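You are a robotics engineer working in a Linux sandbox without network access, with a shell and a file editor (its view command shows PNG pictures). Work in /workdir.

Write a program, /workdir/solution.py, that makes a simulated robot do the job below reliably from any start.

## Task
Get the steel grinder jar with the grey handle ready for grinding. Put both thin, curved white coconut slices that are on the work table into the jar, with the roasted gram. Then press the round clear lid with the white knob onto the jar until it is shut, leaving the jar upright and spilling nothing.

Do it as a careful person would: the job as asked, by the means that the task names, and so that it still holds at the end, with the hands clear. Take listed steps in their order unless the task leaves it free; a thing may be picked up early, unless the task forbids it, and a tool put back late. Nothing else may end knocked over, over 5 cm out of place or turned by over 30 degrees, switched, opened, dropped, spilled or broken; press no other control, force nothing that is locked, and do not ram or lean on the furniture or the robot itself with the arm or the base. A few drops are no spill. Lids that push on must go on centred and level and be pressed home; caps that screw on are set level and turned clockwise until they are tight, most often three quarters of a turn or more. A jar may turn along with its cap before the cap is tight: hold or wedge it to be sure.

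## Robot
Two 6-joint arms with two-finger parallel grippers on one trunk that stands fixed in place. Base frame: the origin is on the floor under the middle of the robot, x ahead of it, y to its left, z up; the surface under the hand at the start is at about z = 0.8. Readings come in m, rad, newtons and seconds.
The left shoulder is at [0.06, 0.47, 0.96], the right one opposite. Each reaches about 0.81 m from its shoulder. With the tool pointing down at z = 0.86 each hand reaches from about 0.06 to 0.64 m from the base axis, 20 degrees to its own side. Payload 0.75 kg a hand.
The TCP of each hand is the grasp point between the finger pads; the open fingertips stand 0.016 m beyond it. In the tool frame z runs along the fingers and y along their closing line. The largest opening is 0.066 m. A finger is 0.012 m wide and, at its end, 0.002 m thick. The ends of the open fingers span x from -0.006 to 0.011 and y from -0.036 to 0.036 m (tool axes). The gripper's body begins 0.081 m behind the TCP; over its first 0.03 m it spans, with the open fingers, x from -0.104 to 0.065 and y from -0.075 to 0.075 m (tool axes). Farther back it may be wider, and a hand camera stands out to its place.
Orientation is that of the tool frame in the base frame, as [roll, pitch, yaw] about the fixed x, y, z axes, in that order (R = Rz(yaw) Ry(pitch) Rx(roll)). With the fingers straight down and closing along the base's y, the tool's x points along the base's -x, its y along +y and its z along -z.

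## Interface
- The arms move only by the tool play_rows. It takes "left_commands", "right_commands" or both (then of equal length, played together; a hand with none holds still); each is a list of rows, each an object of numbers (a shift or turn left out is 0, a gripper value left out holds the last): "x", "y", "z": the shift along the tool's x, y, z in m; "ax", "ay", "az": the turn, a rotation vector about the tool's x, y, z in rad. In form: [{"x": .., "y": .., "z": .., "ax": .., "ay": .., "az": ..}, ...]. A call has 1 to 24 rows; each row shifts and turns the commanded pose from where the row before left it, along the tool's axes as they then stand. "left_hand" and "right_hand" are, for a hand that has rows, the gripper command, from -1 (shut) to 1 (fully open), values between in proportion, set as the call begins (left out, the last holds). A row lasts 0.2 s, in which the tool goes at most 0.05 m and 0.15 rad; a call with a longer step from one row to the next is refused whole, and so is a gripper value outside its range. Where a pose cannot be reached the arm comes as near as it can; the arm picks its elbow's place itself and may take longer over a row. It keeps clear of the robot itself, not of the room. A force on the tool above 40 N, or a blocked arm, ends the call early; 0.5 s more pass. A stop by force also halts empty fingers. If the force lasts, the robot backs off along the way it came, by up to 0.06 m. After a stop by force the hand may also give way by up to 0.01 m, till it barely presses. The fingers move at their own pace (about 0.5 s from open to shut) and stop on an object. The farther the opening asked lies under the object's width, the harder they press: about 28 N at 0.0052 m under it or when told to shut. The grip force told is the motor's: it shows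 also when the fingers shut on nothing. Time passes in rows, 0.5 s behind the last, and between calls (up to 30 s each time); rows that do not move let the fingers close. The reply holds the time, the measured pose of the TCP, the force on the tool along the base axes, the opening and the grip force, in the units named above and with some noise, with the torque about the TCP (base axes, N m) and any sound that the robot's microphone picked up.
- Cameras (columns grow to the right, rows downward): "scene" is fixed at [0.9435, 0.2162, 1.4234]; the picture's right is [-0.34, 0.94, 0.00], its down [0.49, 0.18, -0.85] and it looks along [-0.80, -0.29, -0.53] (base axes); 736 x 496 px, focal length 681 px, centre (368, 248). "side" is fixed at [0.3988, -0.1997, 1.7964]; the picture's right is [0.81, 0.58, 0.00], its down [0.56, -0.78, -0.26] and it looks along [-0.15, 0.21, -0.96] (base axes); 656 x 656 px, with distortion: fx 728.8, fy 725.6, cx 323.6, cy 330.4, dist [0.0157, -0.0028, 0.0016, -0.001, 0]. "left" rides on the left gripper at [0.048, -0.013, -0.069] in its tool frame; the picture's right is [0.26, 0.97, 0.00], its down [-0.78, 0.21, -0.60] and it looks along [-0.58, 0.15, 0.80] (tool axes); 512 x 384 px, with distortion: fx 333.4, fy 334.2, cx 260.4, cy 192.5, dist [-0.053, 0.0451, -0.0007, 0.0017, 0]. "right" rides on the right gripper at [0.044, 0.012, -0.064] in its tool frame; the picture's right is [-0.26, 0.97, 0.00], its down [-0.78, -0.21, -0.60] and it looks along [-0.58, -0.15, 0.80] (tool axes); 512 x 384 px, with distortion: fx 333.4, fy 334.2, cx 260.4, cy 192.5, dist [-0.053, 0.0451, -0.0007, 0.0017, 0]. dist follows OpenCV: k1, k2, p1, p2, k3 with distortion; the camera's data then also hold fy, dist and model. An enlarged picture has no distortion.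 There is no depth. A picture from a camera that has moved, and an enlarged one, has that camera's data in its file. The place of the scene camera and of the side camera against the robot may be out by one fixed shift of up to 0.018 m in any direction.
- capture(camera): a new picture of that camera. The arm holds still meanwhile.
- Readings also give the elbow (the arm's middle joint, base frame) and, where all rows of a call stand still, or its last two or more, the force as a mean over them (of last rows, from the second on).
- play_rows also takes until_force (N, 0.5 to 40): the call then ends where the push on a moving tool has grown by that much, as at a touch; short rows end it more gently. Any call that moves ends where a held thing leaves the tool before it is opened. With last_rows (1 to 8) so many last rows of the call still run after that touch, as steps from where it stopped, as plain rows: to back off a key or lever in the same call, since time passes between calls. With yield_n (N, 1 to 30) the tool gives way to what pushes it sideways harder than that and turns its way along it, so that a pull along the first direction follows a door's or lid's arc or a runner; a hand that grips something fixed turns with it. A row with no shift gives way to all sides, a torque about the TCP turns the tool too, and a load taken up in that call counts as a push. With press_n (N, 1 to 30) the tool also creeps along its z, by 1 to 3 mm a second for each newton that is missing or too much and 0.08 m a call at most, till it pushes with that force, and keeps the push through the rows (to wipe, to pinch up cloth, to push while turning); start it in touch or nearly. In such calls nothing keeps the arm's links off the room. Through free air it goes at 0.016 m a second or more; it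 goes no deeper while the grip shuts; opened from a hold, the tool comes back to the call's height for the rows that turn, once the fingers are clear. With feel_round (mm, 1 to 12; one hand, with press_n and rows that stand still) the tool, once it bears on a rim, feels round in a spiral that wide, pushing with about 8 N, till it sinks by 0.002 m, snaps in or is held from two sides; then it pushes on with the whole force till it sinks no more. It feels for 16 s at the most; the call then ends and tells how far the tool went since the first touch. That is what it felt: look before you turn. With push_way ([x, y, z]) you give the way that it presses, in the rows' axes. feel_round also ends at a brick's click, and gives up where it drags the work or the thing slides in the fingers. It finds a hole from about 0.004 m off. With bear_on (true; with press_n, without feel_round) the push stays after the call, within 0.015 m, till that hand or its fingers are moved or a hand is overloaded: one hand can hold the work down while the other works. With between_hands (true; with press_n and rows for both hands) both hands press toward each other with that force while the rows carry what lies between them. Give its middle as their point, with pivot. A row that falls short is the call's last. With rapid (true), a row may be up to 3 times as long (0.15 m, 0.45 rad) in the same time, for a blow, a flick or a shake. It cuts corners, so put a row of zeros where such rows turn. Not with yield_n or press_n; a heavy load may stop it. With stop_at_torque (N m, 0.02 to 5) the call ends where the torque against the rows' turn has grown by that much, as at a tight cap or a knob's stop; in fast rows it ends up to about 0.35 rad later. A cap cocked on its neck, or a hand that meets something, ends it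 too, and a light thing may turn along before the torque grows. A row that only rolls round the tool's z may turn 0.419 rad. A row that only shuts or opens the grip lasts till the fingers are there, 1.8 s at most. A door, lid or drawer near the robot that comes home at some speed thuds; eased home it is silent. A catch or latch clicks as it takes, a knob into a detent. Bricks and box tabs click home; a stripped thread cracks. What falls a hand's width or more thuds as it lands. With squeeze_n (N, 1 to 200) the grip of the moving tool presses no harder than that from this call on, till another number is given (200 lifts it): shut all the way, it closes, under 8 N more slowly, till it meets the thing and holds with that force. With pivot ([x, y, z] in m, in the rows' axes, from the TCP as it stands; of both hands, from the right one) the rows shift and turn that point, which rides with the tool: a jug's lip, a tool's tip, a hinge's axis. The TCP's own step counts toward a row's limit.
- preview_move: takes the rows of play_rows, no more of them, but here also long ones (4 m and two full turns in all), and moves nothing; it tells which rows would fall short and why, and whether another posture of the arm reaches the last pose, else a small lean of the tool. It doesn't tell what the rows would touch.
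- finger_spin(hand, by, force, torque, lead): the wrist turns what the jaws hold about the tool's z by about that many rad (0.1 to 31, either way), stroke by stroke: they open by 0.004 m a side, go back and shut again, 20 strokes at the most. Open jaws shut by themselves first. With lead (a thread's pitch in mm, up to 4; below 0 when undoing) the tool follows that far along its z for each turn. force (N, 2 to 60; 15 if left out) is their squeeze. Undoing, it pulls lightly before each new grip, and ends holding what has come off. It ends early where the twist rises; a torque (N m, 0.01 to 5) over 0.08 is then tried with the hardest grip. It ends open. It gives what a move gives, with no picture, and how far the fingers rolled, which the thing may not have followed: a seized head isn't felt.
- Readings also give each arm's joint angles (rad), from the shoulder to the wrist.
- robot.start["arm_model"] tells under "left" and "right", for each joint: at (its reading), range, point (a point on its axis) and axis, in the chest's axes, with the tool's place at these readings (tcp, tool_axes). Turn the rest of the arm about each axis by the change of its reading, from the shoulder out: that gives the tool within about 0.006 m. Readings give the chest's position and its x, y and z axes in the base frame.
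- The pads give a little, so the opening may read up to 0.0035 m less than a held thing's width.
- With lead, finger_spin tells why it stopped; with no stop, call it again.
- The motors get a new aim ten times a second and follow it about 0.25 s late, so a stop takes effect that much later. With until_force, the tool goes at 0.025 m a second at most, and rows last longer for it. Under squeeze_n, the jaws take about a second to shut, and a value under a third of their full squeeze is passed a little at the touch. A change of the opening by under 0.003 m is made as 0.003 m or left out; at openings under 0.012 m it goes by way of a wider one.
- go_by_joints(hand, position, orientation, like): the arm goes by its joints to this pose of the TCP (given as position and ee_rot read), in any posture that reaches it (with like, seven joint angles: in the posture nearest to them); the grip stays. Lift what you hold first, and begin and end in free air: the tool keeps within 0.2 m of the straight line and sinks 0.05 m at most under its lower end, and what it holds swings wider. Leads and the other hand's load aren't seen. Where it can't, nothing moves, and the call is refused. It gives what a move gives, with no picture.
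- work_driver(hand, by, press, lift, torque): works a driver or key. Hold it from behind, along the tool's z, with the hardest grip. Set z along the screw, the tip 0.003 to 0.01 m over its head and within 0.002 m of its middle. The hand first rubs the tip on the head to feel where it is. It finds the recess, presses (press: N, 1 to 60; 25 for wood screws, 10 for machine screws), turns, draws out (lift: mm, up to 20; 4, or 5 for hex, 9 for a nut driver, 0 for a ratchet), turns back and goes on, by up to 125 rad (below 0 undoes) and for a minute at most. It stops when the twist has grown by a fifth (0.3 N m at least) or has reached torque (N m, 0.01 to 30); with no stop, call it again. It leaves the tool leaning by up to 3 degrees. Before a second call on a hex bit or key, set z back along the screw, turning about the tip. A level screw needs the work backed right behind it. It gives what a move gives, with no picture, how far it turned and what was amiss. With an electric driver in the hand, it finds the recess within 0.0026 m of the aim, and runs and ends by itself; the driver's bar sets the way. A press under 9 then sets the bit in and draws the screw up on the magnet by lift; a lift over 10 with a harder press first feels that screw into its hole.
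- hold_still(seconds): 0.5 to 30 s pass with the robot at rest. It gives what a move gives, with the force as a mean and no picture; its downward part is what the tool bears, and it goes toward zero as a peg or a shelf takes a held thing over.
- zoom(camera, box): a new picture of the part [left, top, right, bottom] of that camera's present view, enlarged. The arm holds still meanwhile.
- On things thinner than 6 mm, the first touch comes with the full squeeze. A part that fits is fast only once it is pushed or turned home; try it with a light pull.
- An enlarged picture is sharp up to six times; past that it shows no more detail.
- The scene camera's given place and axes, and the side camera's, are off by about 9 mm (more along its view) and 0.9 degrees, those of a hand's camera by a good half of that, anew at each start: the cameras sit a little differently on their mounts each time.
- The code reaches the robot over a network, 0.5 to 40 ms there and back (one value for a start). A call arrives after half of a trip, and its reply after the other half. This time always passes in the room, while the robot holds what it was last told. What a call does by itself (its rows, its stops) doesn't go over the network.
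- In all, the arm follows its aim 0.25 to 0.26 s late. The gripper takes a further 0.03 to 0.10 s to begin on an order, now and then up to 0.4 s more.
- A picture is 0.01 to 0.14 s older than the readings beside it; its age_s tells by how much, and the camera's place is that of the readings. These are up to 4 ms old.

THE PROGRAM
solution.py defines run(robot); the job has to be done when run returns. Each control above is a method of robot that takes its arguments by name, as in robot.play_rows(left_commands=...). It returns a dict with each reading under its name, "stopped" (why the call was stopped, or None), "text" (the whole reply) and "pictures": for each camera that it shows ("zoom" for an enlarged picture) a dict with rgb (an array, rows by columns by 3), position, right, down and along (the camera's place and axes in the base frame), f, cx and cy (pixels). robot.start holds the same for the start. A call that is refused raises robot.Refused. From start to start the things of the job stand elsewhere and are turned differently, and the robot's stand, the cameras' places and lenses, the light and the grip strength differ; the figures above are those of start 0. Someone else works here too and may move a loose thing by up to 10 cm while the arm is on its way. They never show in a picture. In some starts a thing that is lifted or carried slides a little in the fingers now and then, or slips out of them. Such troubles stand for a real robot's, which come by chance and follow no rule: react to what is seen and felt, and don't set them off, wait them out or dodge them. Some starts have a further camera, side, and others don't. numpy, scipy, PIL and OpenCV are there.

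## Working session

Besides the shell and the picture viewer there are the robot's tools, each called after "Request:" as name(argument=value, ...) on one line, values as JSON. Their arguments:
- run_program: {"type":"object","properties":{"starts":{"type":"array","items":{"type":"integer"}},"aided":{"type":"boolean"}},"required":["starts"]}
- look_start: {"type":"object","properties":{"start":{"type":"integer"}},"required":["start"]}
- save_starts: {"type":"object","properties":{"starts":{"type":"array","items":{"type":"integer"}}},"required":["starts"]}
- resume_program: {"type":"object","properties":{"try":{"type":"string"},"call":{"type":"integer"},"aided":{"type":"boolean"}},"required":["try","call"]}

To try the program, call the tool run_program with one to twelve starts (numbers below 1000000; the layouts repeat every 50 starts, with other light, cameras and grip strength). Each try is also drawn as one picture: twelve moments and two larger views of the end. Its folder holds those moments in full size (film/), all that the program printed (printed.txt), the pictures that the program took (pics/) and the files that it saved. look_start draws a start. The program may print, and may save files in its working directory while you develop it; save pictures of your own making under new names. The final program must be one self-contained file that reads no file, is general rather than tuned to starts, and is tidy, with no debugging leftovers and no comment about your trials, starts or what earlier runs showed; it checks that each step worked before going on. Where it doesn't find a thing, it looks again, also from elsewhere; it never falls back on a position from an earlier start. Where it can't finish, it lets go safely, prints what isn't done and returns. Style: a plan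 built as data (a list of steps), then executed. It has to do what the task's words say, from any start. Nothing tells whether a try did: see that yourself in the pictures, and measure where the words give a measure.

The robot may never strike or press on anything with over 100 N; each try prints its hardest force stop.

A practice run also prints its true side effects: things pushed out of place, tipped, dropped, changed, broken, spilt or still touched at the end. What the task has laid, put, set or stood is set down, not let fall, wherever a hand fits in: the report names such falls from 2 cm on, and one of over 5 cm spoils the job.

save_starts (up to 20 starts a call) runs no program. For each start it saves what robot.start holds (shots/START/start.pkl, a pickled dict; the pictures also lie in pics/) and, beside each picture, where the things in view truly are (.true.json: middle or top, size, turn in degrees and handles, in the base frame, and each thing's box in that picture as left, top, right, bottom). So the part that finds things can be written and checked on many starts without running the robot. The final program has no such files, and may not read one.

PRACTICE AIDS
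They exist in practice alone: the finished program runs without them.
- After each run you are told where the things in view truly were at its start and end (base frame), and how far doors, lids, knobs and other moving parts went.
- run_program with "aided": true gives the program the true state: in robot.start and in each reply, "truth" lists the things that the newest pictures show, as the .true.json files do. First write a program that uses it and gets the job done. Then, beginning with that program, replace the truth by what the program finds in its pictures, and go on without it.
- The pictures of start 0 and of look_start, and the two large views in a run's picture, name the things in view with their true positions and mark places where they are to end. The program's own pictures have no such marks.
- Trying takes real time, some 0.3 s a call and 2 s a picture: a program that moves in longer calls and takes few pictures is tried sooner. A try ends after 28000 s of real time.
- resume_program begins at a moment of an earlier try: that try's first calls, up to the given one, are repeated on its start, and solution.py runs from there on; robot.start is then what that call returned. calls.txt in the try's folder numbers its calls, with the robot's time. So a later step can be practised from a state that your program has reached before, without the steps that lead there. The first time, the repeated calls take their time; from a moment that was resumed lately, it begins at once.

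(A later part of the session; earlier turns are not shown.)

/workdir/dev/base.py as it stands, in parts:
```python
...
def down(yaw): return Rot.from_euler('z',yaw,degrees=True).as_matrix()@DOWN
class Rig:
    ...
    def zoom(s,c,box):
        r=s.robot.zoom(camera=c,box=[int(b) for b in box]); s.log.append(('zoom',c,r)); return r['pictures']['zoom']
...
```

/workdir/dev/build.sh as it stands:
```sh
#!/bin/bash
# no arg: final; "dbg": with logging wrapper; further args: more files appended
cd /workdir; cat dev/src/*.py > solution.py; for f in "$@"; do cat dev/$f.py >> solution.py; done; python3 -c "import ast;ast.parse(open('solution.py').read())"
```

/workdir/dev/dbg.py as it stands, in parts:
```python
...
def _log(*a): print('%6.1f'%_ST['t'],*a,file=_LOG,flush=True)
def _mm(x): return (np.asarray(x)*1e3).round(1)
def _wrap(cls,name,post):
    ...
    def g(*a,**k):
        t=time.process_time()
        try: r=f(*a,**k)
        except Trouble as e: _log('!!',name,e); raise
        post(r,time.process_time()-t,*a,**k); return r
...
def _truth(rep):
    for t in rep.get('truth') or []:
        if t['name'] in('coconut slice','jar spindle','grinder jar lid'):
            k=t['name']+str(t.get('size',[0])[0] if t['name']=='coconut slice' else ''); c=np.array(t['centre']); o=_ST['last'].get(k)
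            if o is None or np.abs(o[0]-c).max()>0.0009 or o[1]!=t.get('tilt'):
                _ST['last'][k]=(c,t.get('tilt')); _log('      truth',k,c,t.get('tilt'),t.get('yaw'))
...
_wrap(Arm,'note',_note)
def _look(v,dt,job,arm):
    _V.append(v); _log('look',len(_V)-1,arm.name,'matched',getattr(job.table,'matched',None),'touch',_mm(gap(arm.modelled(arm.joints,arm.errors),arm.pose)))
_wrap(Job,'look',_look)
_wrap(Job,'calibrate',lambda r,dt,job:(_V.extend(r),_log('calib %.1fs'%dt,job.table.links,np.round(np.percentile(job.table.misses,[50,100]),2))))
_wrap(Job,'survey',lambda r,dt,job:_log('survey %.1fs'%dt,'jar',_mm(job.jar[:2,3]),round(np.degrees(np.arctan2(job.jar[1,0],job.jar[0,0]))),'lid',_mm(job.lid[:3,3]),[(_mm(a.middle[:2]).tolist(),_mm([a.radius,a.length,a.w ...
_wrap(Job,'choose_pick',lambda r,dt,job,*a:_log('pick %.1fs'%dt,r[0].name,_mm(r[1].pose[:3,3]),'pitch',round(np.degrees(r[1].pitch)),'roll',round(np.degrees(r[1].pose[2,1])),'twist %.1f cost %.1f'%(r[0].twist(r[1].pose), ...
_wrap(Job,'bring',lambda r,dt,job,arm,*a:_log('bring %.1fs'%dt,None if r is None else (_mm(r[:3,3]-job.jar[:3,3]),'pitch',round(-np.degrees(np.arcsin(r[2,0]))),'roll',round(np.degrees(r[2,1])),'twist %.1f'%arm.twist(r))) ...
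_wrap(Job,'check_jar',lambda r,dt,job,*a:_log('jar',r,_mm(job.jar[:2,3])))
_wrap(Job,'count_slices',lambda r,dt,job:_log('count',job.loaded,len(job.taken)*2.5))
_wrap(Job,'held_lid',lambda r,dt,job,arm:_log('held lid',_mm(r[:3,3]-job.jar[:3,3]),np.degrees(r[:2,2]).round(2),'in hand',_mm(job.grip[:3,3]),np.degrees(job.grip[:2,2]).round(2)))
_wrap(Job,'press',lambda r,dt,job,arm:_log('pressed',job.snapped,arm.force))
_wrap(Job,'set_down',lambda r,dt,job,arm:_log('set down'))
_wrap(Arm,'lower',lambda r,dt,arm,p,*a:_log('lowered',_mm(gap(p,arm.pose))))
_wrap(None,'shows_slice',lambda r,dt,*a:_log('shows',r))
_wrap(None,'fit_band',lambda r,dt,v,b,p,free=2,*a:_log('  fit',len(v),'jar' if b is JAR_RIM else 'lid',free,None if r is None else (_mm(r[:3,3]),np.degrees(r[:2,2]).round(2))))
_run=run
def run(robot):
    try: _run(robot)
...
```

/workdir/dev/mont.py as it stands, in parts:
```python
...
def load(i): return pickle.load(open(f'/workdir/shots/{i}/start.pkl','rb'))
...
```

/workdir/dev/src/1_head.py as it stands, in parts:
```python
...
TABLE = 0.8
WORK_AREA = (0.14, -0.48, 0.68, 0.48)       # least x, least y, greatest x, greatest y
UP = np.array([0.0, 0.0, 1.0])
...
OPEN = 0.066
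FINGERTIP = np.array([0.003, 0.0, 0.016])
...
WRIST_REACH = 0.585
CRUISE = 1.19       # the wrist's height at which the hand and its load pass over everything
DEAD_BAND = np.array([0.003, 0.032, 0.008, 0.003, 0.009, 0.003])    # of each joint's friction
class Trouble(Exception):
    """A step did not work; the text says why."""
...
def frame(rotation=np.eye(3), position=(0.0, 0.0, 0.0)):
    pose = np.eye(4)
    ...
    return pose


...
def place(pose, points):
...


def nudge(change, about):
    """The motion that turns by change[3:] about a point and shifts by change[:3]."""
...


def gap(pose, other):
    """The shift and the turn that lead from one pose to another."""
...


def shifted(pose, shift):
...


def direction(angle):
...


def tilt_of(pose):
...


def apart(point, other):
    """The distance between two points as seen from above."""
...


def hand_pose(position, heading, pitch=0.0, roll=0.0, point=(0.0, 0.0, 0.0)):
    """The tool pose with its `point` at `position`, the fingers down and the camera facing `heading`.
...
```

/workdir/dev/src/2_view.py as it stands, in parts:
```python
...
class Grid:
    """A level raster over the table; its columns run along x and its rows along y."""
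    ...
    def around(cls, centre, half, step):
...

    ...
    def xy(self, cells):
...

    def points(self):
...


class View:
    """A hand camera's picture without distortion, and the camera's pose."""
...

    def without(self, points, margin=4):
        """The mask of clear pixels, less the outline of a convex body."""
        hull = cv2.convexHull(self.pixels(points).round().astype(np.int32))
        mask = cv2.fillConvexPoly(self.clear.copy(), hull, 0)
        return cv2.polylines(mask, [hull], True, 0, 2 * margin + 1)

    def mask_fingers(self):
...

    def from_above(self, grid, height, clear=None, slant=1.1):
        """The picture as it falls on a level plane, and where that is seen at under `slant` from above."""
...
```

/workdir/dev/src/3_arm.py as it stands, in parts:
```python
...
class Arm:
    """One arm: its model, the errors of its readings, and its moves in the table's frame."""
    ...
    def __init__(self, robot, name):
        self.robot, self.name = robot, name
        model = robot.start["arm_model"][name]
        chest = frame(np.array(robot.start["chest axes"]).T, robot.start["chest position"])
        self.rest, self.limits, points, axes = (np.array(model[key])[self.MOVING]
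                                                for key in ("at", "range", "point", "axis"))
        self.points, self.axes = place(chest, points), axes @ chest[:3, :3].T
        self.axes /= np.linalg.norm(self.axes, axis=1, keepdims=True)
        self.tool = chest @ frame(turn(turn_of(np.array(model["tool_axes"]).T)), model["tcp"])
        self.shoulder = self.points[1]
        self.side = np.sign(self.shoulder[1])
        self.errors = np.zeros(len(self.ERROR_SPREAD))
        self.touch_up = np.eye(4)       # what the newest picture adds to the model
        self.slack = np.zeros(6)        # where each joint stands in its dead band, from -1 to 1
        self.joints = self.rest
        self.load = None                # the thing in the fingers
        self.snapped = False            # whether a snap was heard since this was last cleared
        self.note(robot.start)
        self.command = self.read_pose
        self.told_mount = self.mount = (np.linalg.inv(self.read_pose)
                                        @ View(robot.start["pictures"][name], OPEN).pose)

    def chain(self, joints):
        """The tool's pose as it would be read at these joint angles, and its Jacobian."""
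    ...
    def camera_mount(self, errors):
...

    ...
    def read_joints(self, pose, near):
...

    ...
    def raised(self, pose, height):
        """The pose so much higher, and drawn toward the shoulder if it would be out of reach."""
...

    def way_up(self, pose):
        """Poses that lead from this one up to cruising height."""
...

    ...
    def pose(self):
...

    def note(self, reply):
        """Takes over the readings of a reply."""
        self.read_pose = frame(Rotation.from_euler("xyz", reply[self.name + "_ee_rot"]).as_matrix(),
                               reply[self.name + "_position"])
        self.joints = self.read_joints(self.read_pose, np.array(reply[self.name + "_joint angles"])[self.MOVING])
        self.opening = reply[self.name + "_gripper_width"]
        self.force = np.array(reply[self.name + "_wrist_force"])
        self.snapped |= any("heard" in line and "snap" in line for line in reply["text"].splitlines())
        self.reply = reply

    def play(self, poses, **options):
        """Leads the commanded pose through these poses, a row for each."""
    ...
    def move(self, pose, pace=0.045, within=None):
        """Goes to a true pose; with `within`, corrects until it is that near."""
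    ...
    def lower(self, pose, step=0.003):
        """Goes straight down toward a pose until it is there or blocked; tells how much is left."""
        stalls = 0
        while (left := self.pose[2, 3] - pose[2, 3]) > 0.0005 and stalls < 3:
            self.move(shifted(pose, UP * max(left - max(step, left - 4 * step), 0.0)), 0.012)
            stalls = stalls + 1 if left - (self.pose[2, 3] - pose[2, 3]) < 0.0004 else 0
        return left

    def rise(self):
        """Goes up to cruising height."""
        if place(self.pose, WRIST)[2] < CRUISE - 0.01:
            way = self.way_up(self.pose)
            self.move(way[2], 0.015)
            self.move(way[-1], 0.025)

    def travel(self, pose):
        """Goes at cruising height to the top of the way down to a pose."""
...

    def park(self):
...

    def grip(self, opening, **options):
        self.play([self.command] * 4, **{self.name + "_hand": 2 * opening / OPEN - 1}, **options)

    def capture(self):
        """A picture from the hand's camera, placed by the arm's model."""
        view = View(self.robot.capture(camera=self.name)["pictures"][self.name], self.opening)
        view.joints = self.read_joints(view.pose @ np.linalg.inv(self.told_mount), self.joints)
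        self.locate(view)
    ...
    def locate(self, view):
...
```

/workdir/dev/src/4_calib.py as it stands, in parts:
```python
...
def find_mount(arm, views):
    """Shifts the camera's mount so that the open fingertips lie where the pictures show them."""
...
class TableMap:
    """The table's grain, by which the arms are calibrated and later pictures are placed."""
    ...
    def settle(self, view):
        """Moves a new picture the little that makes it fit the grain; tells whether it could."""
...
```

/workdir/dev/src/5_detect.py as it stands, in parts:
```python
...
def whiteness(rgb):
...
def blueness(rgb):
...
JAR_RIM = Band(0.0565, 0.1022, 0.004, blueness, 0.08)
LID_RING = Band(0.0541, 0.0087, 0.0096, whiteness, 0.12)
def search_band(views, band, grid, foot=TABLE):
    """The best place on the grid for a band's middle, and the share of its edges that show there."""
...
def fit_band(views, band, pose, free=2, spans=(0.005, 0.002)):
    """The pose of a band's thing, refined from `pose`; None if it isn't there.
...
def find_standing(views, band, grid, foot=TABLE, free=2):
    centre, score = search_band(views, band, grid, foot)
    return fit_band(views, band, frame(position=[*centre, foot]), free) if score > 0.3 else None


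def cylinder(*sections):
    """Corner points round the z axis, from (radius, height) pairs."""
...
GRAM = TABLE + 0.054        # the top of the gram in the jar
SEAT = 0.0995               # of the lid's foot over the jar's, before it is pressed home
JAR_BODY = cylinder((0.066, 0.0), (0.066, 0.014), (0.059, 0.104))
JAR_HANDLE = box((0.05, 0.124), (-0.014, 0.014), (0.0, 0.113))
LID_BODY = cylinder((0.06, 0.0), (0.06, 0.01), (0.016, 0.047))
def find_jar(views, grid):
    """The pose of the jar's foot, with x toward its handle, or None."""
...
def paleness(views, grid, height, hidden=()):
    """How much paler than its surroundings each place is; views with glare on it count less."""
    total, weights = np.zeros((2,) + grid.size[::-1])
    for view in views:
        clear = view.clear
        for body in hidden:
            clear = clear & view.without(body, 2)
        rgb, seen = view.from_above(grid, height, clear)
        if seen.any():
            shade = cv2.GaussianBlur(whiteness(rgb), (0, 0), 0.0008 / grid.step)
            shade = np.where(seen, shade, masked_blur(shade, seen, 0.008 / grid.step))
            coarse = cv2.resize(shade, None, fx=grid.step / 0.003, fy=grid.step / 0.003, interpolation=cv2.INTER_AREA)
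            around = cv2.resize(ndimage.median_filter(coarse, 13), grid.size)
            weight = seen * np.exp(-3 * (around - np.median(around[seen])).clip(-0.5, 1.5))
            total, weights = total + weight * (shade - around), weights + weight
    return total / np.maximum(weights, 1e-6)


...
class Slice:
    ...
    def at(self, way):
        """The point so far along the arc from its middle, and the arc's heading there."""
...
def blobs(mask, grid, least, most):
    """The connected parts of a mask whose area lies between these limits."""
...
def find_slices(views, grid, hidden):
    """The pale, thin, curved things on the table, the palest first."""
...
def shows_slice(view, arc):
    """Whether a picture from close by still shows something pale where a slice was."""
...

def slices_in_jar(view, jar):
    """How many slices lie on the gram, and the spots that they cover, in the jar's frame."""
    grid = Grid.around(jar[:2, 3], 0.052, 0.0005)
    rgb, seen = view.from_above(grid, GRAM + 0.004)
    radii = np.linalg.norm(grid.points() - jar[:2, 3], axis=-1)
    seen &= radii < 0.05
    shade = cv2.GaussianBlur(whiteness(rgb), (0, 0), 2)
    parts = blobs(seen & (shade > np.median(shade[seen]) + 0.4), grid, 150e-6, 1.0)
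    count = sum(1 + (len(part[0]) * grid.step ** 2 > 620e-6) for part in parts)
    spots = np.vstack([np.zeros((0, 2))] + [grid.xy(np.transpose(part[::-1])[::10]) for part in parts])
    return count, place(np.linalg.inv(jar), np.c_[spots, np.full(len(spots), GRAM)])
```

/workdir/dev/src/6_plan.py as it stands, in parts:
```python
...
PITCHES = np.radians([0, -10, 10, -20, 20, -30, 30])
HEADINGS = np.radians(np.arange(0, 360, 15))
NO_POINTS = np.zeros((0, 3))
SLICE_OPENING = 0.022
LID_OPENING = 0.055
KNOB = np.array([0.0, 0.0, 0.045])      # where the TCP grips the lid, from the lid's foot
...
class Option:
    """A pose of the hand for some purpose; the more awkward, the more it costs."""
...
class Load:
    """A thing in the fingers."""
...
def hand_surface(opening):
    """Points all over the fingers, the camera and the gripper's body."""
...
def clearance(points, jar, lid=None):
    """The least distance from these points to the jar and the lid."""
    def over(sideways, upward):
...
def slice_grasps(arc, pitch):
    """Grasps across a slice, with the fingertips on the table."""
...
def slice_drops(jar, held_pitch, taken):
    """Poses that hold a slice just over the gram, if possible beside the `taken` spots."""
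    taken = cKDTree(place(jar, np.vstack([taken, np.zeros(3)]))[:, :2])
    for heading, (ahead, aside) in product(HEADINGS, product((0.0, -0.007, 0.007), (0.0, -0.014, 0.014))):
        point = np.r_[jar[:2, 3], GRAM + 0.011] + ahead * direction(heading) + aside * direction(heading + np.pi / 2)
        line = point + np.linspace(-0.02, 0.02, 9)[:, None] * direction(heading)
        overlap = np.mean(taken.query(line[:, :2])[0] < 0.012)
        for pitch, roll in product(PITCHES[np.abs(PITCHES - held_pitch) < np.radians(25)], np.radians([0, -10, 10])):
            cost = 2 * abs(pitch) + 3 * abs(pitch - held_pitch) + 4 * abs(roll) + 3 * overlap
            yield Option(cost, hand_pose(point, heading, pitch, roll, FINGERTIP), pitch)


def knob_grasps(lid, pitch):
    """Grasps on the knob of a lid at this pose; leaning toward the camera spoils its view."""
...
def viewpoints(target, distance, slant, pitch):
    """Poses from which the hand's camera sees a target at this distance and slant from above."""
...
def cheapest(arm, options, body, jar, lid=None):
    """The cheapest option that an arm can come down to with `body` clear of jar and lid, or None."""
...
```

View /workdir/dev/a.png

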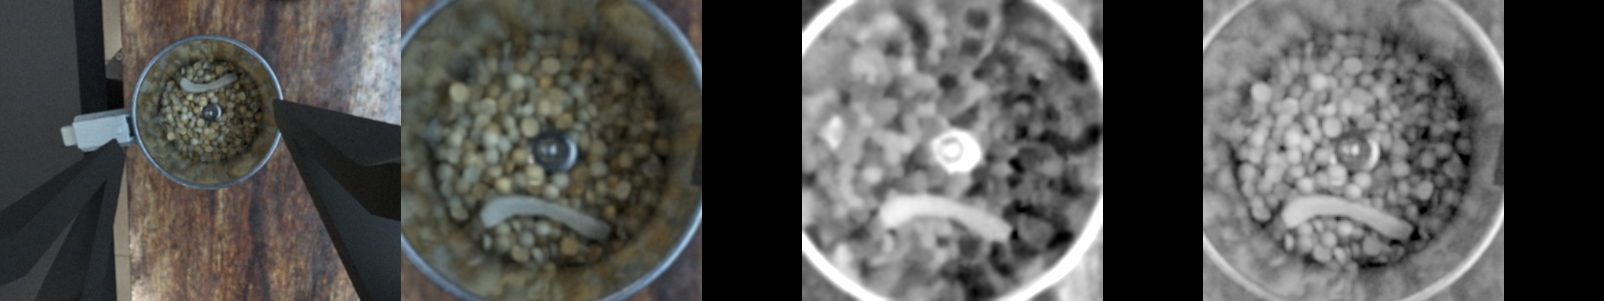

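```bash
cd /workdir && cp -r dev/src dev/src_v1 && python3 - <<'EOF'
import re
def sub(f, a, b, n=1):
    s=open(f).read(); assert s.count(a)>=1, (f,a); 
    if n==1: assert s.count(a)==1,(f,a,s.count(a))
    open(f,'w').write(s.replace(a,b))
f='dev/src/2_view.py'
sub(f,'''    def without(self, points, margin=4):
        """The mask of clear pixels, less the outline of a convex body."""
        hull = cv2.convexHull(self.pixels(points).round().astype(np.int32))
        mask = cv2.fillConvexPoly(self.clear.copy(), hull, 0)
        return cv2.polylines(mask, [hull], True, 0, 2 * margin + 1)
''','''    def without(self, points, margin=0.012):
        """The mask of clear pixels, less the outline of a convex body and a margin (rad) round it."""
        hull = cv2.convexHull(self.pixels(points).round().astype(np.int32))
        mask = cv2.fillConvexPoly(self.clear.copy(), hull, 0)
        return cv2.polylines(mask, [hull], True, 0, 2 * round(margin * self.lens[0, 0]) + 1)
''')
f='dev/src/3_arm.py'
sub(f,'''        self.joints = self.rest
        self.load''','''        self.lead = np.zeros(6)         # of the command over the joints, when the hand was last free
        self.joints = self.rest
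        self.load''')
sub(f,'''        self.told_mount = self.mount = (np.linalg.inv(self.read_pose)
                                        @ View(robot.start["pictures"][name], OPEN).pose)
''','''        self.finder = View(robot.start["pictures"][name], OPEN)     # serves to aim enlarged pictures
        self.told_mount = self.mount = np.linalg.inv(self.read_pose) @ self.finder.pose
''')
sub(f,'''        self.reply = reply
''','')
sub(f,'''        stalls = 0
        while (left''','''        self.lead = self.read_joints(self.command, self.joints) - self.joints - self.slack * DEAD_BAND / 2
        stalls = 0
        while (left''')
sub(f,'''    def rise(self):''','''    def ease(self):
        """Takes off the push that has built up since the hand began to lower."""
        aimed = self.read_joints(self.command, self.joints)
        self.play([self.chain(joints)[0] for joints in np.linspace(aimed, self.joints + self.lead, 6)[1:]])
        self.slack = np.zeros(6)

    def rise(self):''')
sub(f,'''    def grip(self, opening, **options):
        self.play([self.command] * 4, **{self.name + "_hand": 2 * opening / OPEN - 1}, **options)

    def capture(self):
        """A picture from the hand's camera, placed by the arm's model."""
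        view = View(self.robot.capture(camera=self.name)["pictures"][self.name], self.opening)
''','''    def wait(self, seconds, **options):
        self.play([self.command] * round(seconds / ROW_TIME), **options)

    def grip(self, opening, squeeze=FULL_SQUEEZE):
        self.wait(1.6, squeeze_n=squeeze, **{self.name + "_hand": 2 * opening / OPEN - 1})

    def capture(self, points=None):
        """A picture from the hand's camera, placed by the arm's model; enlarged round `points`, if given."""
        if points is None:
            picture = self.robot.capture(camera=self.name)["pictures"][self.name]
        else:
            self.finder.pose = self.pose @ self.camera_mount(self.errors)
            pixels, size = self.finder.pixels(points), np.array(self.finder.clear.shape[::-1])
            corners = np.r_[np.clip(pixels.min(0), 0, size - 80), np.clip(pixels.max(0), 80, size)]
            picture = self.robot.zoom(camera=self.name, box=corners.round().astype(int).tolist())["pictures"]["zoom"]
        view = View(picture, self.opening)
''')
f='dev/src/1_head.py'
sub(f,'''CRUISE =''','''ROW_TIME = 0.2
FULL_SQUEEZE = 200
CRUISE =''')
f='dev/src/5_detect.py'
sub(f,"view.without(body, 2)","view.without(body, 0.006)")
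sub(f,"if score > 0.3 else None","if score > 0.2 else None")
s=open(f).read(); i=s.index('def slices_in_jar')
s=s[:i]+'''def slices_in_jar(view, jar):
    """How many slices lie on the gram, and the spots that they cover, in the jar's frame."""
    grid = Grid.around(jar[:2, 3], 0.056, 0.0005)
    rgb, seen = view.from_above(grid, GRAM + 0.004)
    offsets = grid.points() - jar[:2, 3]
    radii = np.linalg.norm(offsets, axis=-1)
    seen &= (radii < 0.048) & (radii > 0.009)
    shade = cv2.GaussianBlur(blueness(rgb) + 0.3 * whiteness(rgb), (0, 0), 1.5)
    slope = least_squares(lambda plane: (shade - offsets @ plane[:2] - plane[2])[seen][::7], np.zeros(3), loss="soft_l1",
                          f_scale=0.05).x
    shade = np.where(seen, shade - offsets @ slope[:2] - slope[2], 0).astype(np.float32)
    bars = np.zeros_like(shade)
    for angle in np.linspace(0, np.pi, 12, endpoint=False):
        end = np.round(14 * direction(angle)[:2]).astype(int)
        bar = cv2.line(np.zeros((33, 33), np.uint8), (16 - end).tolist(), (16 + end).tolist(), 1, 3)
        bars = np.maximum(bars, cv2.morphologyEx(shade, cv2.MORPH_OPEN, bar))
    parts = blobs(bars > 0.17, grid, 100e-6, 1.0)
    count = sum(1 + (len(part[0]) * grid.step ** 2 > 560e-6) for part in parts)
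    spots = np.vstack([np.zeros((0, 2))] + [grid.xy(np.transpose(part[::-1])[::10]) for part in parts])
    return count, place(np.linalg.inv(jar), np.c_[spots, np.full(len(spots), GRAM)])
'''
open(f,'w').write(s)
f='dev/src/6_plan.py'
sub(f,"GRAM + 0.011]","GRAM + 0.015]")
sub(f,"LID_OPENING = 0.055","SLICE_SQUEEZE = 10     # a slice breaks in the full squeeze\nLID_OPENING = 0.055")
EOF
cat > dev/src/7_job.py <<'EOF'


# ----------------------------------------------------------------------------------- the job

# Poses of the left hand for looking over the table (x, y, z, heading and pitch in degrees);
# the right hand mirrors them.
SURVEY = ((0.20, 0.27, 1.10, -15, -12), (0.22, 0.08, 1.08, -15, -12), (0.38, 0.36, 1.08, -105, -10),
          (0.36, 0.20, 1.00, -95, 0), (0.50, 0.22, 1.02, 175, -10), (0.34, 0.04, 1.00, 70, -5))
SURVEY_SHIFTS = ((0.0, 0.0), (0.0, -0.03), (0.0, 0.05))     # for looking again from elsewhere
SPARE_SPOTS = tuple(product(np.arange(0.28, 0.47, 0.02), np.arange(-0.26, 0.27, 0.02)))
AROUND_RIM = cylinder((0.08, 0.09), (0.07, 0.15))
HANDOVER_COST = 15.0
EMPTY = 0.0007      # the opening under which the fingers hold nothing


class Job:
    """What is known of the things, and the actions that the plan is made of."""

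    def __init__(self, robot):
        self.robot = robot
        self.arms = [Arm(robot, name) for name in ("left", "right")]
        self.table = None
        self.misses = 0                 # surveys in a row that did not find everything
        self.jar = self.lid = None      # poses of their feet
        self.lid_in_hand = None
        self.slices = []                # those on the table
        self.loaded = 0                 # the slices seen in the jar
        self.taken = NO_POINTS          # the spots in the jar that these cover
        self.snapped = False            # the lid has been heard to go home
        self.shut = False               # it has also been seen to sit right
        self.parked = False

    def other(self, arm):
        return self.arms[arm is self.arms[0]]

    # Looking.

    def look(self, arm, points=None):
        """A picture from a hand. A whole one is placed by the table's grain, and refines the hand's pose."""
        view = arm.capture(points)
        view.mask_fingers()
        modelled = view.hand
        if points is None and self.table.settle(view):
            arm.touch_up = view.hand @ np.linalg.inv(modelled)
        else:
            view.hand, view.pose = arm.touch_up @ view.hand, arm.touch_up @ view.pose
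        return view

    def watch(self, worker):
        """An enlarged picture of the jar's top from the hand that isn't working."""
        return self.look(self.other(worker), place(self.jar, AROUND_RIM))

    def sweep(self, arm, take):
        """Pictures of the table from all round, each made by take()."""
        ahead, aside = SURVEY_SHIFTS[self.misses % len(SURVEY_SHIFTS)]
        views = []
        for x, y, z, heading, pitch in SURVEY:
            arm.move(hand_pose([x + ahead, arm.side * (y + aside), z], arm.side * np.radians(heading), np.radians(pitch)))
            views.append(take())
        arm.park()
        return views

    def calibrate(self):
        """Calibrates both arms on their first sweeps, and gives the pictures of these."""
        shots = []
        for arm in self.arms:
            views = self.sweep(arm, arm.capture)
            find_mount(arm, views)
            for view in views:
                arm.locate(view)
                view.mask_fingers()
                shots.append((arm, view))
        self.table = TableMap(shots)
        return [view for _, view in shots]

    def survey(self):
        """Finds the jar, the lid and the slices anew."""
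        for arm in self.arms:
            arm.park()
            arm.grip(OPEN)
        if self.table is None:
            views = self.calibrate()
        else:
            views = [view for arm in self.arms for view in self.sweep(arm, lambda: self.look(arm))]
        self.misses += 1
        self.slices = []
        area = Grid(WORK_AREA, 0.002)
        jar, self.lid = find_jar(views, area), find_standing(views, LID_RING, area)
        if self.lid is None and self.jar is not None:
            self.lid = find_standing(views, LID_RING, Grid.around(self.jar[:2, 3], 0.06, 0.002), TABLE + SEAT, 5)
            jar = self.jar if jar is None and self.lid is not None else jar
        if jar is None or self.lid is None:
            raise Trouble(f"the {'jar' if jar is None else 'lid'} is not in sight")
        self.jar = jar
        if self.loaded < 2:
            hidden = place(jar, JAR_BODY), place(jar, JAR_HANDLE), place(self.lid, LID_BODY)
            self.slices = find_slices(views, Grid(WORK_AREA, 0.001), hidden)
            self.count_slices()
        if len(self.slices) + self.loaded >= 2:
            self.misses = 0

    def look_down(self, target):
        """Brings the hand that gets there best to look straight down on a target; gives that arm."""
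        options = [option for slant, pitch in ((0, -25), (6, -20), (12, -10))
                   for option in viewpoints(target, 0.23, np.radians(slant), np.radians(pitch))]
        choices = [(cheapest(arm, options, hand_surface(OPEN), self.jar), arm) for arm in self.arms]
        choices = [(option.cost + 3 * apart(arm.pose[:3, 3], target), option, arm) for option, arm in choices if option]
        if not choices:
            raise Trouble("no hand can look into the jar")
        _, option, arm = min(choices, key=lambda choice: choice[0])
        self.post_watcher(arm, option.pose[:3, 3])
        arm.grip(OPEN)
        arm.travel(option.pose)
        return arm

    def count_slices(self):
        for _ in range(3):
            arm = self.look_down(np.r_[self.jar[:2, 3], GRAM])
            if self.check_jar(arm):
                view = self.look(arm, place(self.jar, cylinder((0.06, GRAM - TABLE))))
                self.loaded, self.taken = slices_in_jar(view, self.jar)
                return
        raise Trouble("the jar does not stay put")

    def post_watcher(self, worker, *places):
        """Brings the other hand to where it sees the jar and keeps off the worker at these places."""
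        watcher, rim = self.other(worker), self.jar[:3, 3] + UP * 0.1
        options = [option for distance, slant, pitch in ((0.4, 49, 20), (0.47, 49, 20), (0.5, 58, 28))
                   for option in viewpoints(rim, distance, np.radians(slant), np.radians(pitch))
                   if all(apart(option.pose[:3, 3], spot) > 0.22 and watcher.side * (option.pose[1, 3] - spot[1]) > 0.15
                          for spot in (rim,) + places)]
        for option in options:
            option.cost += 3 * apart(option.pose[:3, 3], watcher.pose[:3, 3]) - 8 * watcher.side * (option.pose[1, 3] - rim[1])
        choice = cheapest(watcher, options, hand_surface(OPEN), self.jar)
        if choice is None:
            watcher.park()
        elif np.abs(gap(watcher.pose, choice.pose)).max() > 0.05:
            watcher.travel(choice.pose)
            self.look(watcher)

    def check_jar(self, worker):
        """Measures the jar anew with both hands' cameras; tells whether it has stayed where it was."""
        before, own = self.jar, self.look(worker)
        jar = fit_band([own, self.watch(worker)], JAR_RIM, before)
        if jar is None or apart(jar[:3, 3], before[:3, 3]) > 0.004:
            views = [own, self.look(self.other(worker))]
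            centre = search_band(views, JAR_RIM, Grid.around(before[:2, 3], 0.12, 0.002))[0]
            views[1] = self.look(self.other(worker), AROUND_RIM + np.r_[centre, TABLE])
            jar = find_jar(views, Grid.around(centre, 0.01, 0.002))
        if jar is None:
            raise Trouble("the jar is no longer in sight")
        self.jar = jar
        return apart(jar[:3, 3], before[:3, 3]) < 0.004

    # Picking up and putting down.

    def choose_pick(self, grasps, goals, opening, lid):
        """The arm and the grasp by which a thing is best brought to its goal, or else handed over."""
        body, plans = hand_surface(opening), []
        for pitch, arm in product(PITCHES, self.arms):
            least = min([plan[0] for plan in plans], default=np.inf)
            grasp = cheapest(arm, (option for option in grasps(pitch) if option.cost < least), body, self.jar, lid)
            if grasp and grasp.cost < least:
                goal = cheapest(arm, goals(pitch), body, self.jar)
                plans.append((grasp.cost + (goal.cost if goal else HANDOVER_COST), arm, grasp))
        if not plans:
            raise Trouble("no hand can get at it")
        return min(plans, key=lambda plan: plan[0])[1:]

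    def approach(self, arm, grasp, opening, height):
        """Brings the open hand to `height` over a grasp, and gives its picture from there."""
        self.post_watcher(arm, grasp.pose[:3, 3])
        arm.rise()
        arm.grip(opening)
        arm.travel(grasp.pose)
        arm.move(arm.way_up(grasp.pose)[5], 0.03)
        if self.lid[2, 3] < TABLE + SEAT / 2 and not self.check_jar(arm):
            raise Trouble("the jar has been moved")
        arm.move(arm.way_up(grasp.pose)[3], 0.02)
        arm.move(arm.raised(grasp.pose, height), 0.02)
        return self.look(arm)

    def take(self, arm, grasp, squeeze, widths, foot, points):
        """Shuts the fingers on a thing of a width between `widths`, and lifts it once it lies still in them."""
        arm.grip(0.0, squeeze)
        if not widths[0] < arm.opening < widths[1]:
            width = arm.opening
            self.let_go(arm)
            raise Trouble(f"the fingers closed to {width * 1000:.0f} mm")
        to_tool = np.linalg.inv(arm.pose)
        arm.load = Load(grasp.pitch, place(to_tool, foot), place(to_tool, points))
        arm.move(arm.raised(arm.pose, 0.014), 0.012, within=0.004)
        arm.wait(4.0)
        self.check_load(arm)
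        arm.rise()
        self.check_load(arm)

    @staticmethod
    def check_load(arm):
        if arm.opening < EMPTY:
            arm.load = None
            raise Trouble("it has slipped from the fingers")

    @staticmethod
    def let_go(arm):
        arm.grip(np.clip(arm.opening + 0.012, 0.018, OPEN))
        arm.load = None
        arm.rise()

    def bring(self, arm, goals, body, height):
        """Carries the load to `height` over the best of goals() at the jar, wherever that now is.

        Gives that goal, or None if the arm reaches none.
        """
        for _ in range(3):
            goal = cheapest(arm, goals(), body, self.jar)
            if goal is None:
                return None
            self.post_watcher(arm)
            arm.travel(goal.pose)
            arm.move(arm.raised(goal.pose, height), 0.02)
            self.check_load(arm)
            before = self.jar
            if self.check_jar(arm):
                return shifted(goal.pose, self.jar[:3, 3] - before[:3, 3])
        raise Trouble("the jar does not stay put")

    def set_down(self, arm):
        """Puts the load on a free spot of the table, within reach of the arm nearest to the jar."""
        shoulder = min((each.shoulder for each in self.arms), key=lambda point: apart(point, self.jar[:3, 3]))
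        options = []
        for x, y in SPARE_SPOTS:
            spot = np.array([x, y, TABLE])
            room = clearance(LID_BODY + spot, self.jar, self.lid)
            if room > 0.015 and all(apart(spot, arc.middle) > 0.1 for arc in self.slices):
                cost = 50 * max(apart(spot, shoulder), 0.48) + 50 * max(0.06 - room, 0) + apart(spot, arm.pose[:3, 3])
                options += [Option(cost, hand_pose(spot, heading, arm.load.pitch, point=arm.load.foot))
                            for heading in HEADINGS]
        spot = cheapest(arm, options, np.vstack([hand_surface(arm.opening), arm.load.points]), self.jar, self.lid)
        if spot is None:
            raise Trouble("there is no free spot to put it down")
        self.other(arm).park()
        arm.travel(spot.pose)
        arm.move(arm.raised(spot.pose, 0.02), 0.02)
        self.look(arm)
        arm.lower(shifted(spot.pose, -UP * 0.002))
        arm.ease()
        self.let_go(arm)

    def free_hands(self):
        """Puts down whatever is held, and takes the hands up."""
        for arm in self.arms:
            if arm.load is not None and (arm.opening < EMPTY or self.snapped):
                self.let_go(arm)
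            arm.rise()
            if arm.load is not None:
                self.set_down(arm)

    # The slices.

    def load_slice(self):
        """Brings one slice from the table onto the gram."""
        if not self.slices:
            raise Trouble("no slice is in sight on the table")
        arc = self.slices.pop(0)
        arm, grasp = self.choose_pick(lambda pitch: slice_grasps(arc, pitch),
                                      lambda pitch: slice_drops(self.jar, pitch, self.taken), SLICE_OPENING, self.lid)
        if not shows_slice(self.approach(arm, grasp, SLICE_OPENING, 0.028), arc):
            raise Trouble("the slice is no longer where it was")
        if arm.lower(shifted(grasp.pose, -UP * 0.001)) > 0.005:
            raise Trouble("a finger has landed on something")
        outline = np.array([arc.at(way)[0] for way in np.linspace(-0.55, 0.55, 11) * arc.length])
        self.take(arm, grasp, SLICE_SQUEEZE, (EMPTY, 0.014), place(arm.pose, FINGERTIP) - UP * 0.007, outline + UP * 0.003)

        body = np.vstack([hand_surface(SLICE_OPENING), arm.load.points])
        drop = self.bring(arm, lambda: slice_drops(self.jar, grasp.pitch, self.taken), body, 0.07)
        if drop is None:
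            return self.set_down(arm)
        arm.move(arm.raised(drop, 0.05), 0.012, within=0.003)
        arm.move(arm.raised(drop, 0.015), 0.012)
        if arm.lower(drop, 0.005) > 0.006:
            raise Trouble("the hand does not get down to the gram")
        if not self.check_jar(arm):
            raise Trouble("the jar has been moved")
        self.let_go(arm)
        self.count_slices()

    # The lid.

    def held_lid(self, arm):
        """The lid's pose: its tilt as the other hand sees it, its place as this one does."""
        own, other = self.look(arm), self.watch(arm)
        lid = fit_band([own, other], LID_RING, own.hand @ self.lid_in_hand, 5, (0.012, 0.005, 0.002))
        if lid is None:
            raise Trouble("the lid does not show in the fingers")
        for view, free in ((other, 5), (own, 3)):
            refined = fit_band([view], LID_RING, lid, free, (0.003, 0.002))
            lid = lid if refined is None else refined
        self.lid_in_hand = np.linalg.inv(own.hand) @ lid
        return lid

    def seated_hand(self, arm, shift):
        """The hand's pose, turned as little as may be, that puts the lid level on the jar."""
        lid = arm.pose @ self.lid_in_hand
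        change = np.r_[self.jar[:3, 3] + UP * SEAT + shift - lid[:3, 3], np.cross(lid[:3, 2], UP)]
        return nudge(change, lid[:3, 3]) @ arm.pose

    def press(self, arm):
        """Presses straight down, harder and harder, until the lid snaps home."""
        start = arm.pose
        for _ in range(14):
            if arm.snapped or arm.force[2] > 30:
                break
            arm.move(shifted(start, UP * (arm.pose[2, 3] - start[2, 3] - 0.004)), 0.012)
        self.snapped = arm.snapped

    def close_jar(self):
        """Takes the lid by its knob, sets it on the jar and presses it home."""
        def seats(pitch):
            return knob_grasps(frame(position=self.jar[:3, 3] + UP * SEAT), pitch)

        arm, grasp = self.choose_pick(lambda pitch: knob_grasps(self.lid, pitch), seats, LID_OPENING, None)
        lid = fit_band([self.approach(arm, grasp, LID_OPENING, 0.03)], LID_RING, self.lid, 3)
        if lid is None:
            raise Trouble("the lid is no longer where it was")
        grasp.pose = shifted(grasp.pose, lid[:3, 3] - self.lid[:3, 3])
        if arm.lower(grasp.pose) > 0.003:
            raise Trouble("a finger has landed on something")
        arm.move(grasp.pose, 0.012, within=0.0015)
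        self.lid_in_hand, self.lid = np.linalg.inv(arm.pose) @ lid, None
        self.take(arm, grasp, FULL_SQUEEZE, (0.022, 0.035), lid[:3, 3], place(lid, LID_BODY))

        shift = np.zeros(3)
        arm.snapped = False
        for _ in range(4):
            if self.bring(arm, lambda: seats(grasp.pitch), hand_surface(arm.opening), 0.04) is None:
                return self.set_down(arm)
            for height in (0.02, 0.01):
                self.held_lid(arm)
                arm.move(shifted(self.seated_hand(arm, shift), UP * height), 0.012, within=0.002)
            self.held_lid(arm)
            if arm.lower(shifted(self.seated_hand(arm, shift), -UP * 0.002), 0.002) < 0.005:
                self.press(arm)
            arm.ease()
            if self.snapped:
                break
            shift = shift + 0.03 * np.r_[self.held_lid(arm)[:2, 2], 0.0].clip(-0.04, 0.04)
        else:
            raise Trouble("the lid does not go home")
        self.lid = arm.pose @ self.lid_in_hand
        self.let_go(arm)
        self.check_lid()

    def check_lid(self):
        arm = self.look_down(self.lid[:3, 3] - UP * 0.04)
        lid = fit_band([self.look(arm), self.watch(arm)], LID_RING, self.lid, 5)
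        self.shut = self.snapped and lid is not None and tilt_of(lid) < 0.04 and lid[2, 3] < TABLE + SEAT + 0.002

    def clear_hands(self):
        for arm in self.arms:
            arm.park()
        self.parked = True


@dataclass(frozen=True)
class Step:
    name: str
    act: object
    done: object
    tries: int


PLAN = [
    Step("find the jar, its lid and the slices", Job.survey, lambda job: job.lid is not None and job.slices, 4),
    Step("put the first slice into the jar", Job.load_slice, lambda job: job.loaded >= 1, 6),
    Step("put the second slice into the jar", Job.load_slice, lambda job: job.loaded >= 2, 6),
    Step("press the lid shut", Job.close_jar, lambda job: job.shut, 6),
    Step("take the hands clear", Job.clear_hands, lambda job: job.parked, 2),
]


def carry_out(job, step):
    """Tries a step until its check holds; before each further try, looks at everything anew."""
    for attempt in range(step.tries):
        try:
            if attempt:
                job.free_hands()
                job.survey()
            if not step.done(job):
                step.act(job)
            if step.done(job):
                return True
        except (Trouble, job.robot.Refused) as trouble:
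            print(f"{step.name}: {trouble}")
    return False


def run(robot):
    job = Job(robot)
    for index, step in enumerate(PLAN):
        if not carry_out(job, step):
            for tidy_up in (job.free_hands, job.clear_hands):
                try:
                    tidy_up()
                except (Trouble, robot.Refused) as trouble:
                    print(f"while stopping: {trouble}")
            print("Not done: " + "; ".join(later.name for later in PLAN[index:]) + ".")
            return
    print("Done: both slices are in the jar and its lid is shut.")
EOF
python3 - <<'EOF'
def sub(f, a, b):
    s=open(f).read(); assert s.count(a)==1,(f,a,s.count(a)); open(f,'w').write(s.replace(a,b))
f='/workdir/dev/dbg.py'
sub(f,"def _look(v,dt,job,arm):\n    _V.append(v); _log('look',len(_V)-1,arm.name,","def _look(v,dt,job,arm,points=None):\n    _V.append(v); _log('look',len(_V)-1,arm.name,'' if points is None else 'zoom %.1f'%(v.lens[0,0]/333),")
sub(f,"_mm(job.grip[:3,3]),np.degrees(job.grip[:2,2])","_mm(job.lid_in_hand[:3,3]),np.degrees(job.lid_in_hand[:2,2])")
sub(f,"_run=run\n","""_sij=slices_in_jar
def slices_in_jar(view,jar):
    n,sp=_sij(view,jar); view.jar=jar
    t=sum(1 for k,(c,_) in _ST['last'].items() if k.startswith('coconut') and apart(c,jar[:3,3])<0.055 and 0.85<c[2]<0.9)
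    view.count=t if _ST['last'] else None
    _log('in jar: seen',n,'true',view.count,'WRONG' if _ST['last'] and n!=t else '')
    return (t if _ST['last'] and _TRUE_COUNT else n),sp
_TRUE_COUNT=True
_run=run
""")
sub(f,"    _V.append(v); _log('look'","    _V.append(v); _log('look'")
sub(f,"_wrap(Job,'look',_look)","_wrap(Job,'look',_look)\n_init=Job.__init__\ndef _i2(self,robot):\n    for nm in ('capture','zoom'):\n        def mk(f):\n            def g(**k):\n                r=f(**k); _truth(r); return r\n            return g\n        try: setattr(robot,nm,mk(getattr(robot,nm)))\n        except Exception as e: _log('no wrap',e)\n    _init(self,robot)\nJob.__init__=_i2")
EOF
dev/build.sh dbg
```

```text
(no output)
```

Request:
run_program(starts=[0,2], aided=true)

```text
start 0: the program ran to its end; ended at 577 s after 316 calls; force stops 1, the hardest at 40 N; side effects: none; picture: runs/019_start0/film.png
truly, at the start (base frame, m): coconut slice middle [0.488, -0.195, 0.803], turned -31.0 degrees; grinder jar middle [0.295, 0.026, 0.856], turned 11.0 degrees; coconut slice middle [0.281, -0.123, 0.803], turned 107.0 degrees; lid latch middle [0.223, 0.012, 0.904], slid to 0.0 (shut 0.0, open 0.009); jar spindle middle [0.317, 0.03, 0.831], turned to -0.0 degrees (shut 0.0, open 360.0); grinder jar lid middle [0.39, 0.2, 0.823], turned -90.0 degrees
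truly, at the end (base frame, m): coconut slice middle [0.281, 0.036, 0.849], turned -109.0 degrees; grinder jar middle [0.294, 0.026, 0.856], turned 12.0 degrees; coconut slice middle [0.345, 0.034, 0.857], turned 116.0 degrees; dough ball middle [0.549, -0.486, 0.816]; dough ball middle [0.555, -0.41, 0.816]; small steel plate middle [0.575, -0.45, 0.809], turned -90.0 degrees
truly, parts that move: lid latch slides from 0 (shut) to 9 (open) mm: 0 at the start, 0 to 0 on the way, 0 at the end; jar spindle turns from 0 (shut) to 360 (open) degrees: -0 at the start, -0 to -0 on the way, 0 at the end; speed dial turns from 0 (shut) to 135 (open) degrees: 0 at the start, 0 to 0 on the way, 0 at the end
press the lid shut: the left arm was stopped in row 5 (left hand): the force on the tool passed its limit at 40 N (the readings are from after the stop); the commanded pose is now the measured one
Done: both slices are in the jar and its lid is shut.

start 2: the program ran to its end; ended at 867 s after 392 calls; force stops 1, the hardest at 40 N; side effects: none; picture: runs/019_start2/film.png
truly, at the start (base frame, m): coconut slice middle [0.428, -0.155, 0.803], turned -58.0 degrees; grinder jar middle [0.387, 0.001, 0.856], turned 178.0 degrees; coconut slice middle [0.305, -0.11, 0.803], turned -114.0 degrees; lid latch middle [0.46, -0.002, 0.904], slid to 0.0 (shut 0.0, open 0.009); jar spindle middle [0.364, 0.002, 0.831], turned to -0.0 degrees (shut 0.0, open 360.0); grinder jar lid middle [0.39, 0.15, 0.823], turned -90.0 degrees
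truly, at the end (base frame, m): coconut slice middle [0.373, 0.02, 0.858], turned -49.0 degrees; grinder jar middle [0.387, 0.003, 0.856], turned 178.0 degrees; coconut slice middle [0.364, -0.006, 0.86], turned -151.0 degrees; dough ball middle [0.549, -0.536, 0.816]; dough ball middle [0.555, -0.46, 0.816]; small steel plate middle [0.575, -0.5, 0.809], turned -90.0 degrees
truly, parts that move: lid latch slides from 0 (shut) to 9 (open) mm: 0 at the start, 0 to 0 on the way, 0 at the end; jar spindle turns from 0 (shut) to 360 (open) degrees: -0 at the start, -0 to -0 on the way, -0 at the end
put the second slice into the jar: the right arm was stopped in row 5 (right hand): the held thing left the tool; the commanded pose is now the measured one
put the second slice into the jar: the right arm was stopped in row 5 (right hand): the held thing left the tool; the commanded pose is now the measured one
put the second slice into the jar: the right arm was stopped in row 1 (right hand): the force on the tool passed its limit at 40 N (the readings are from after the stop); the commanded pose is now the measured one
Done: both slices are in the jar and its lid is shut.
```

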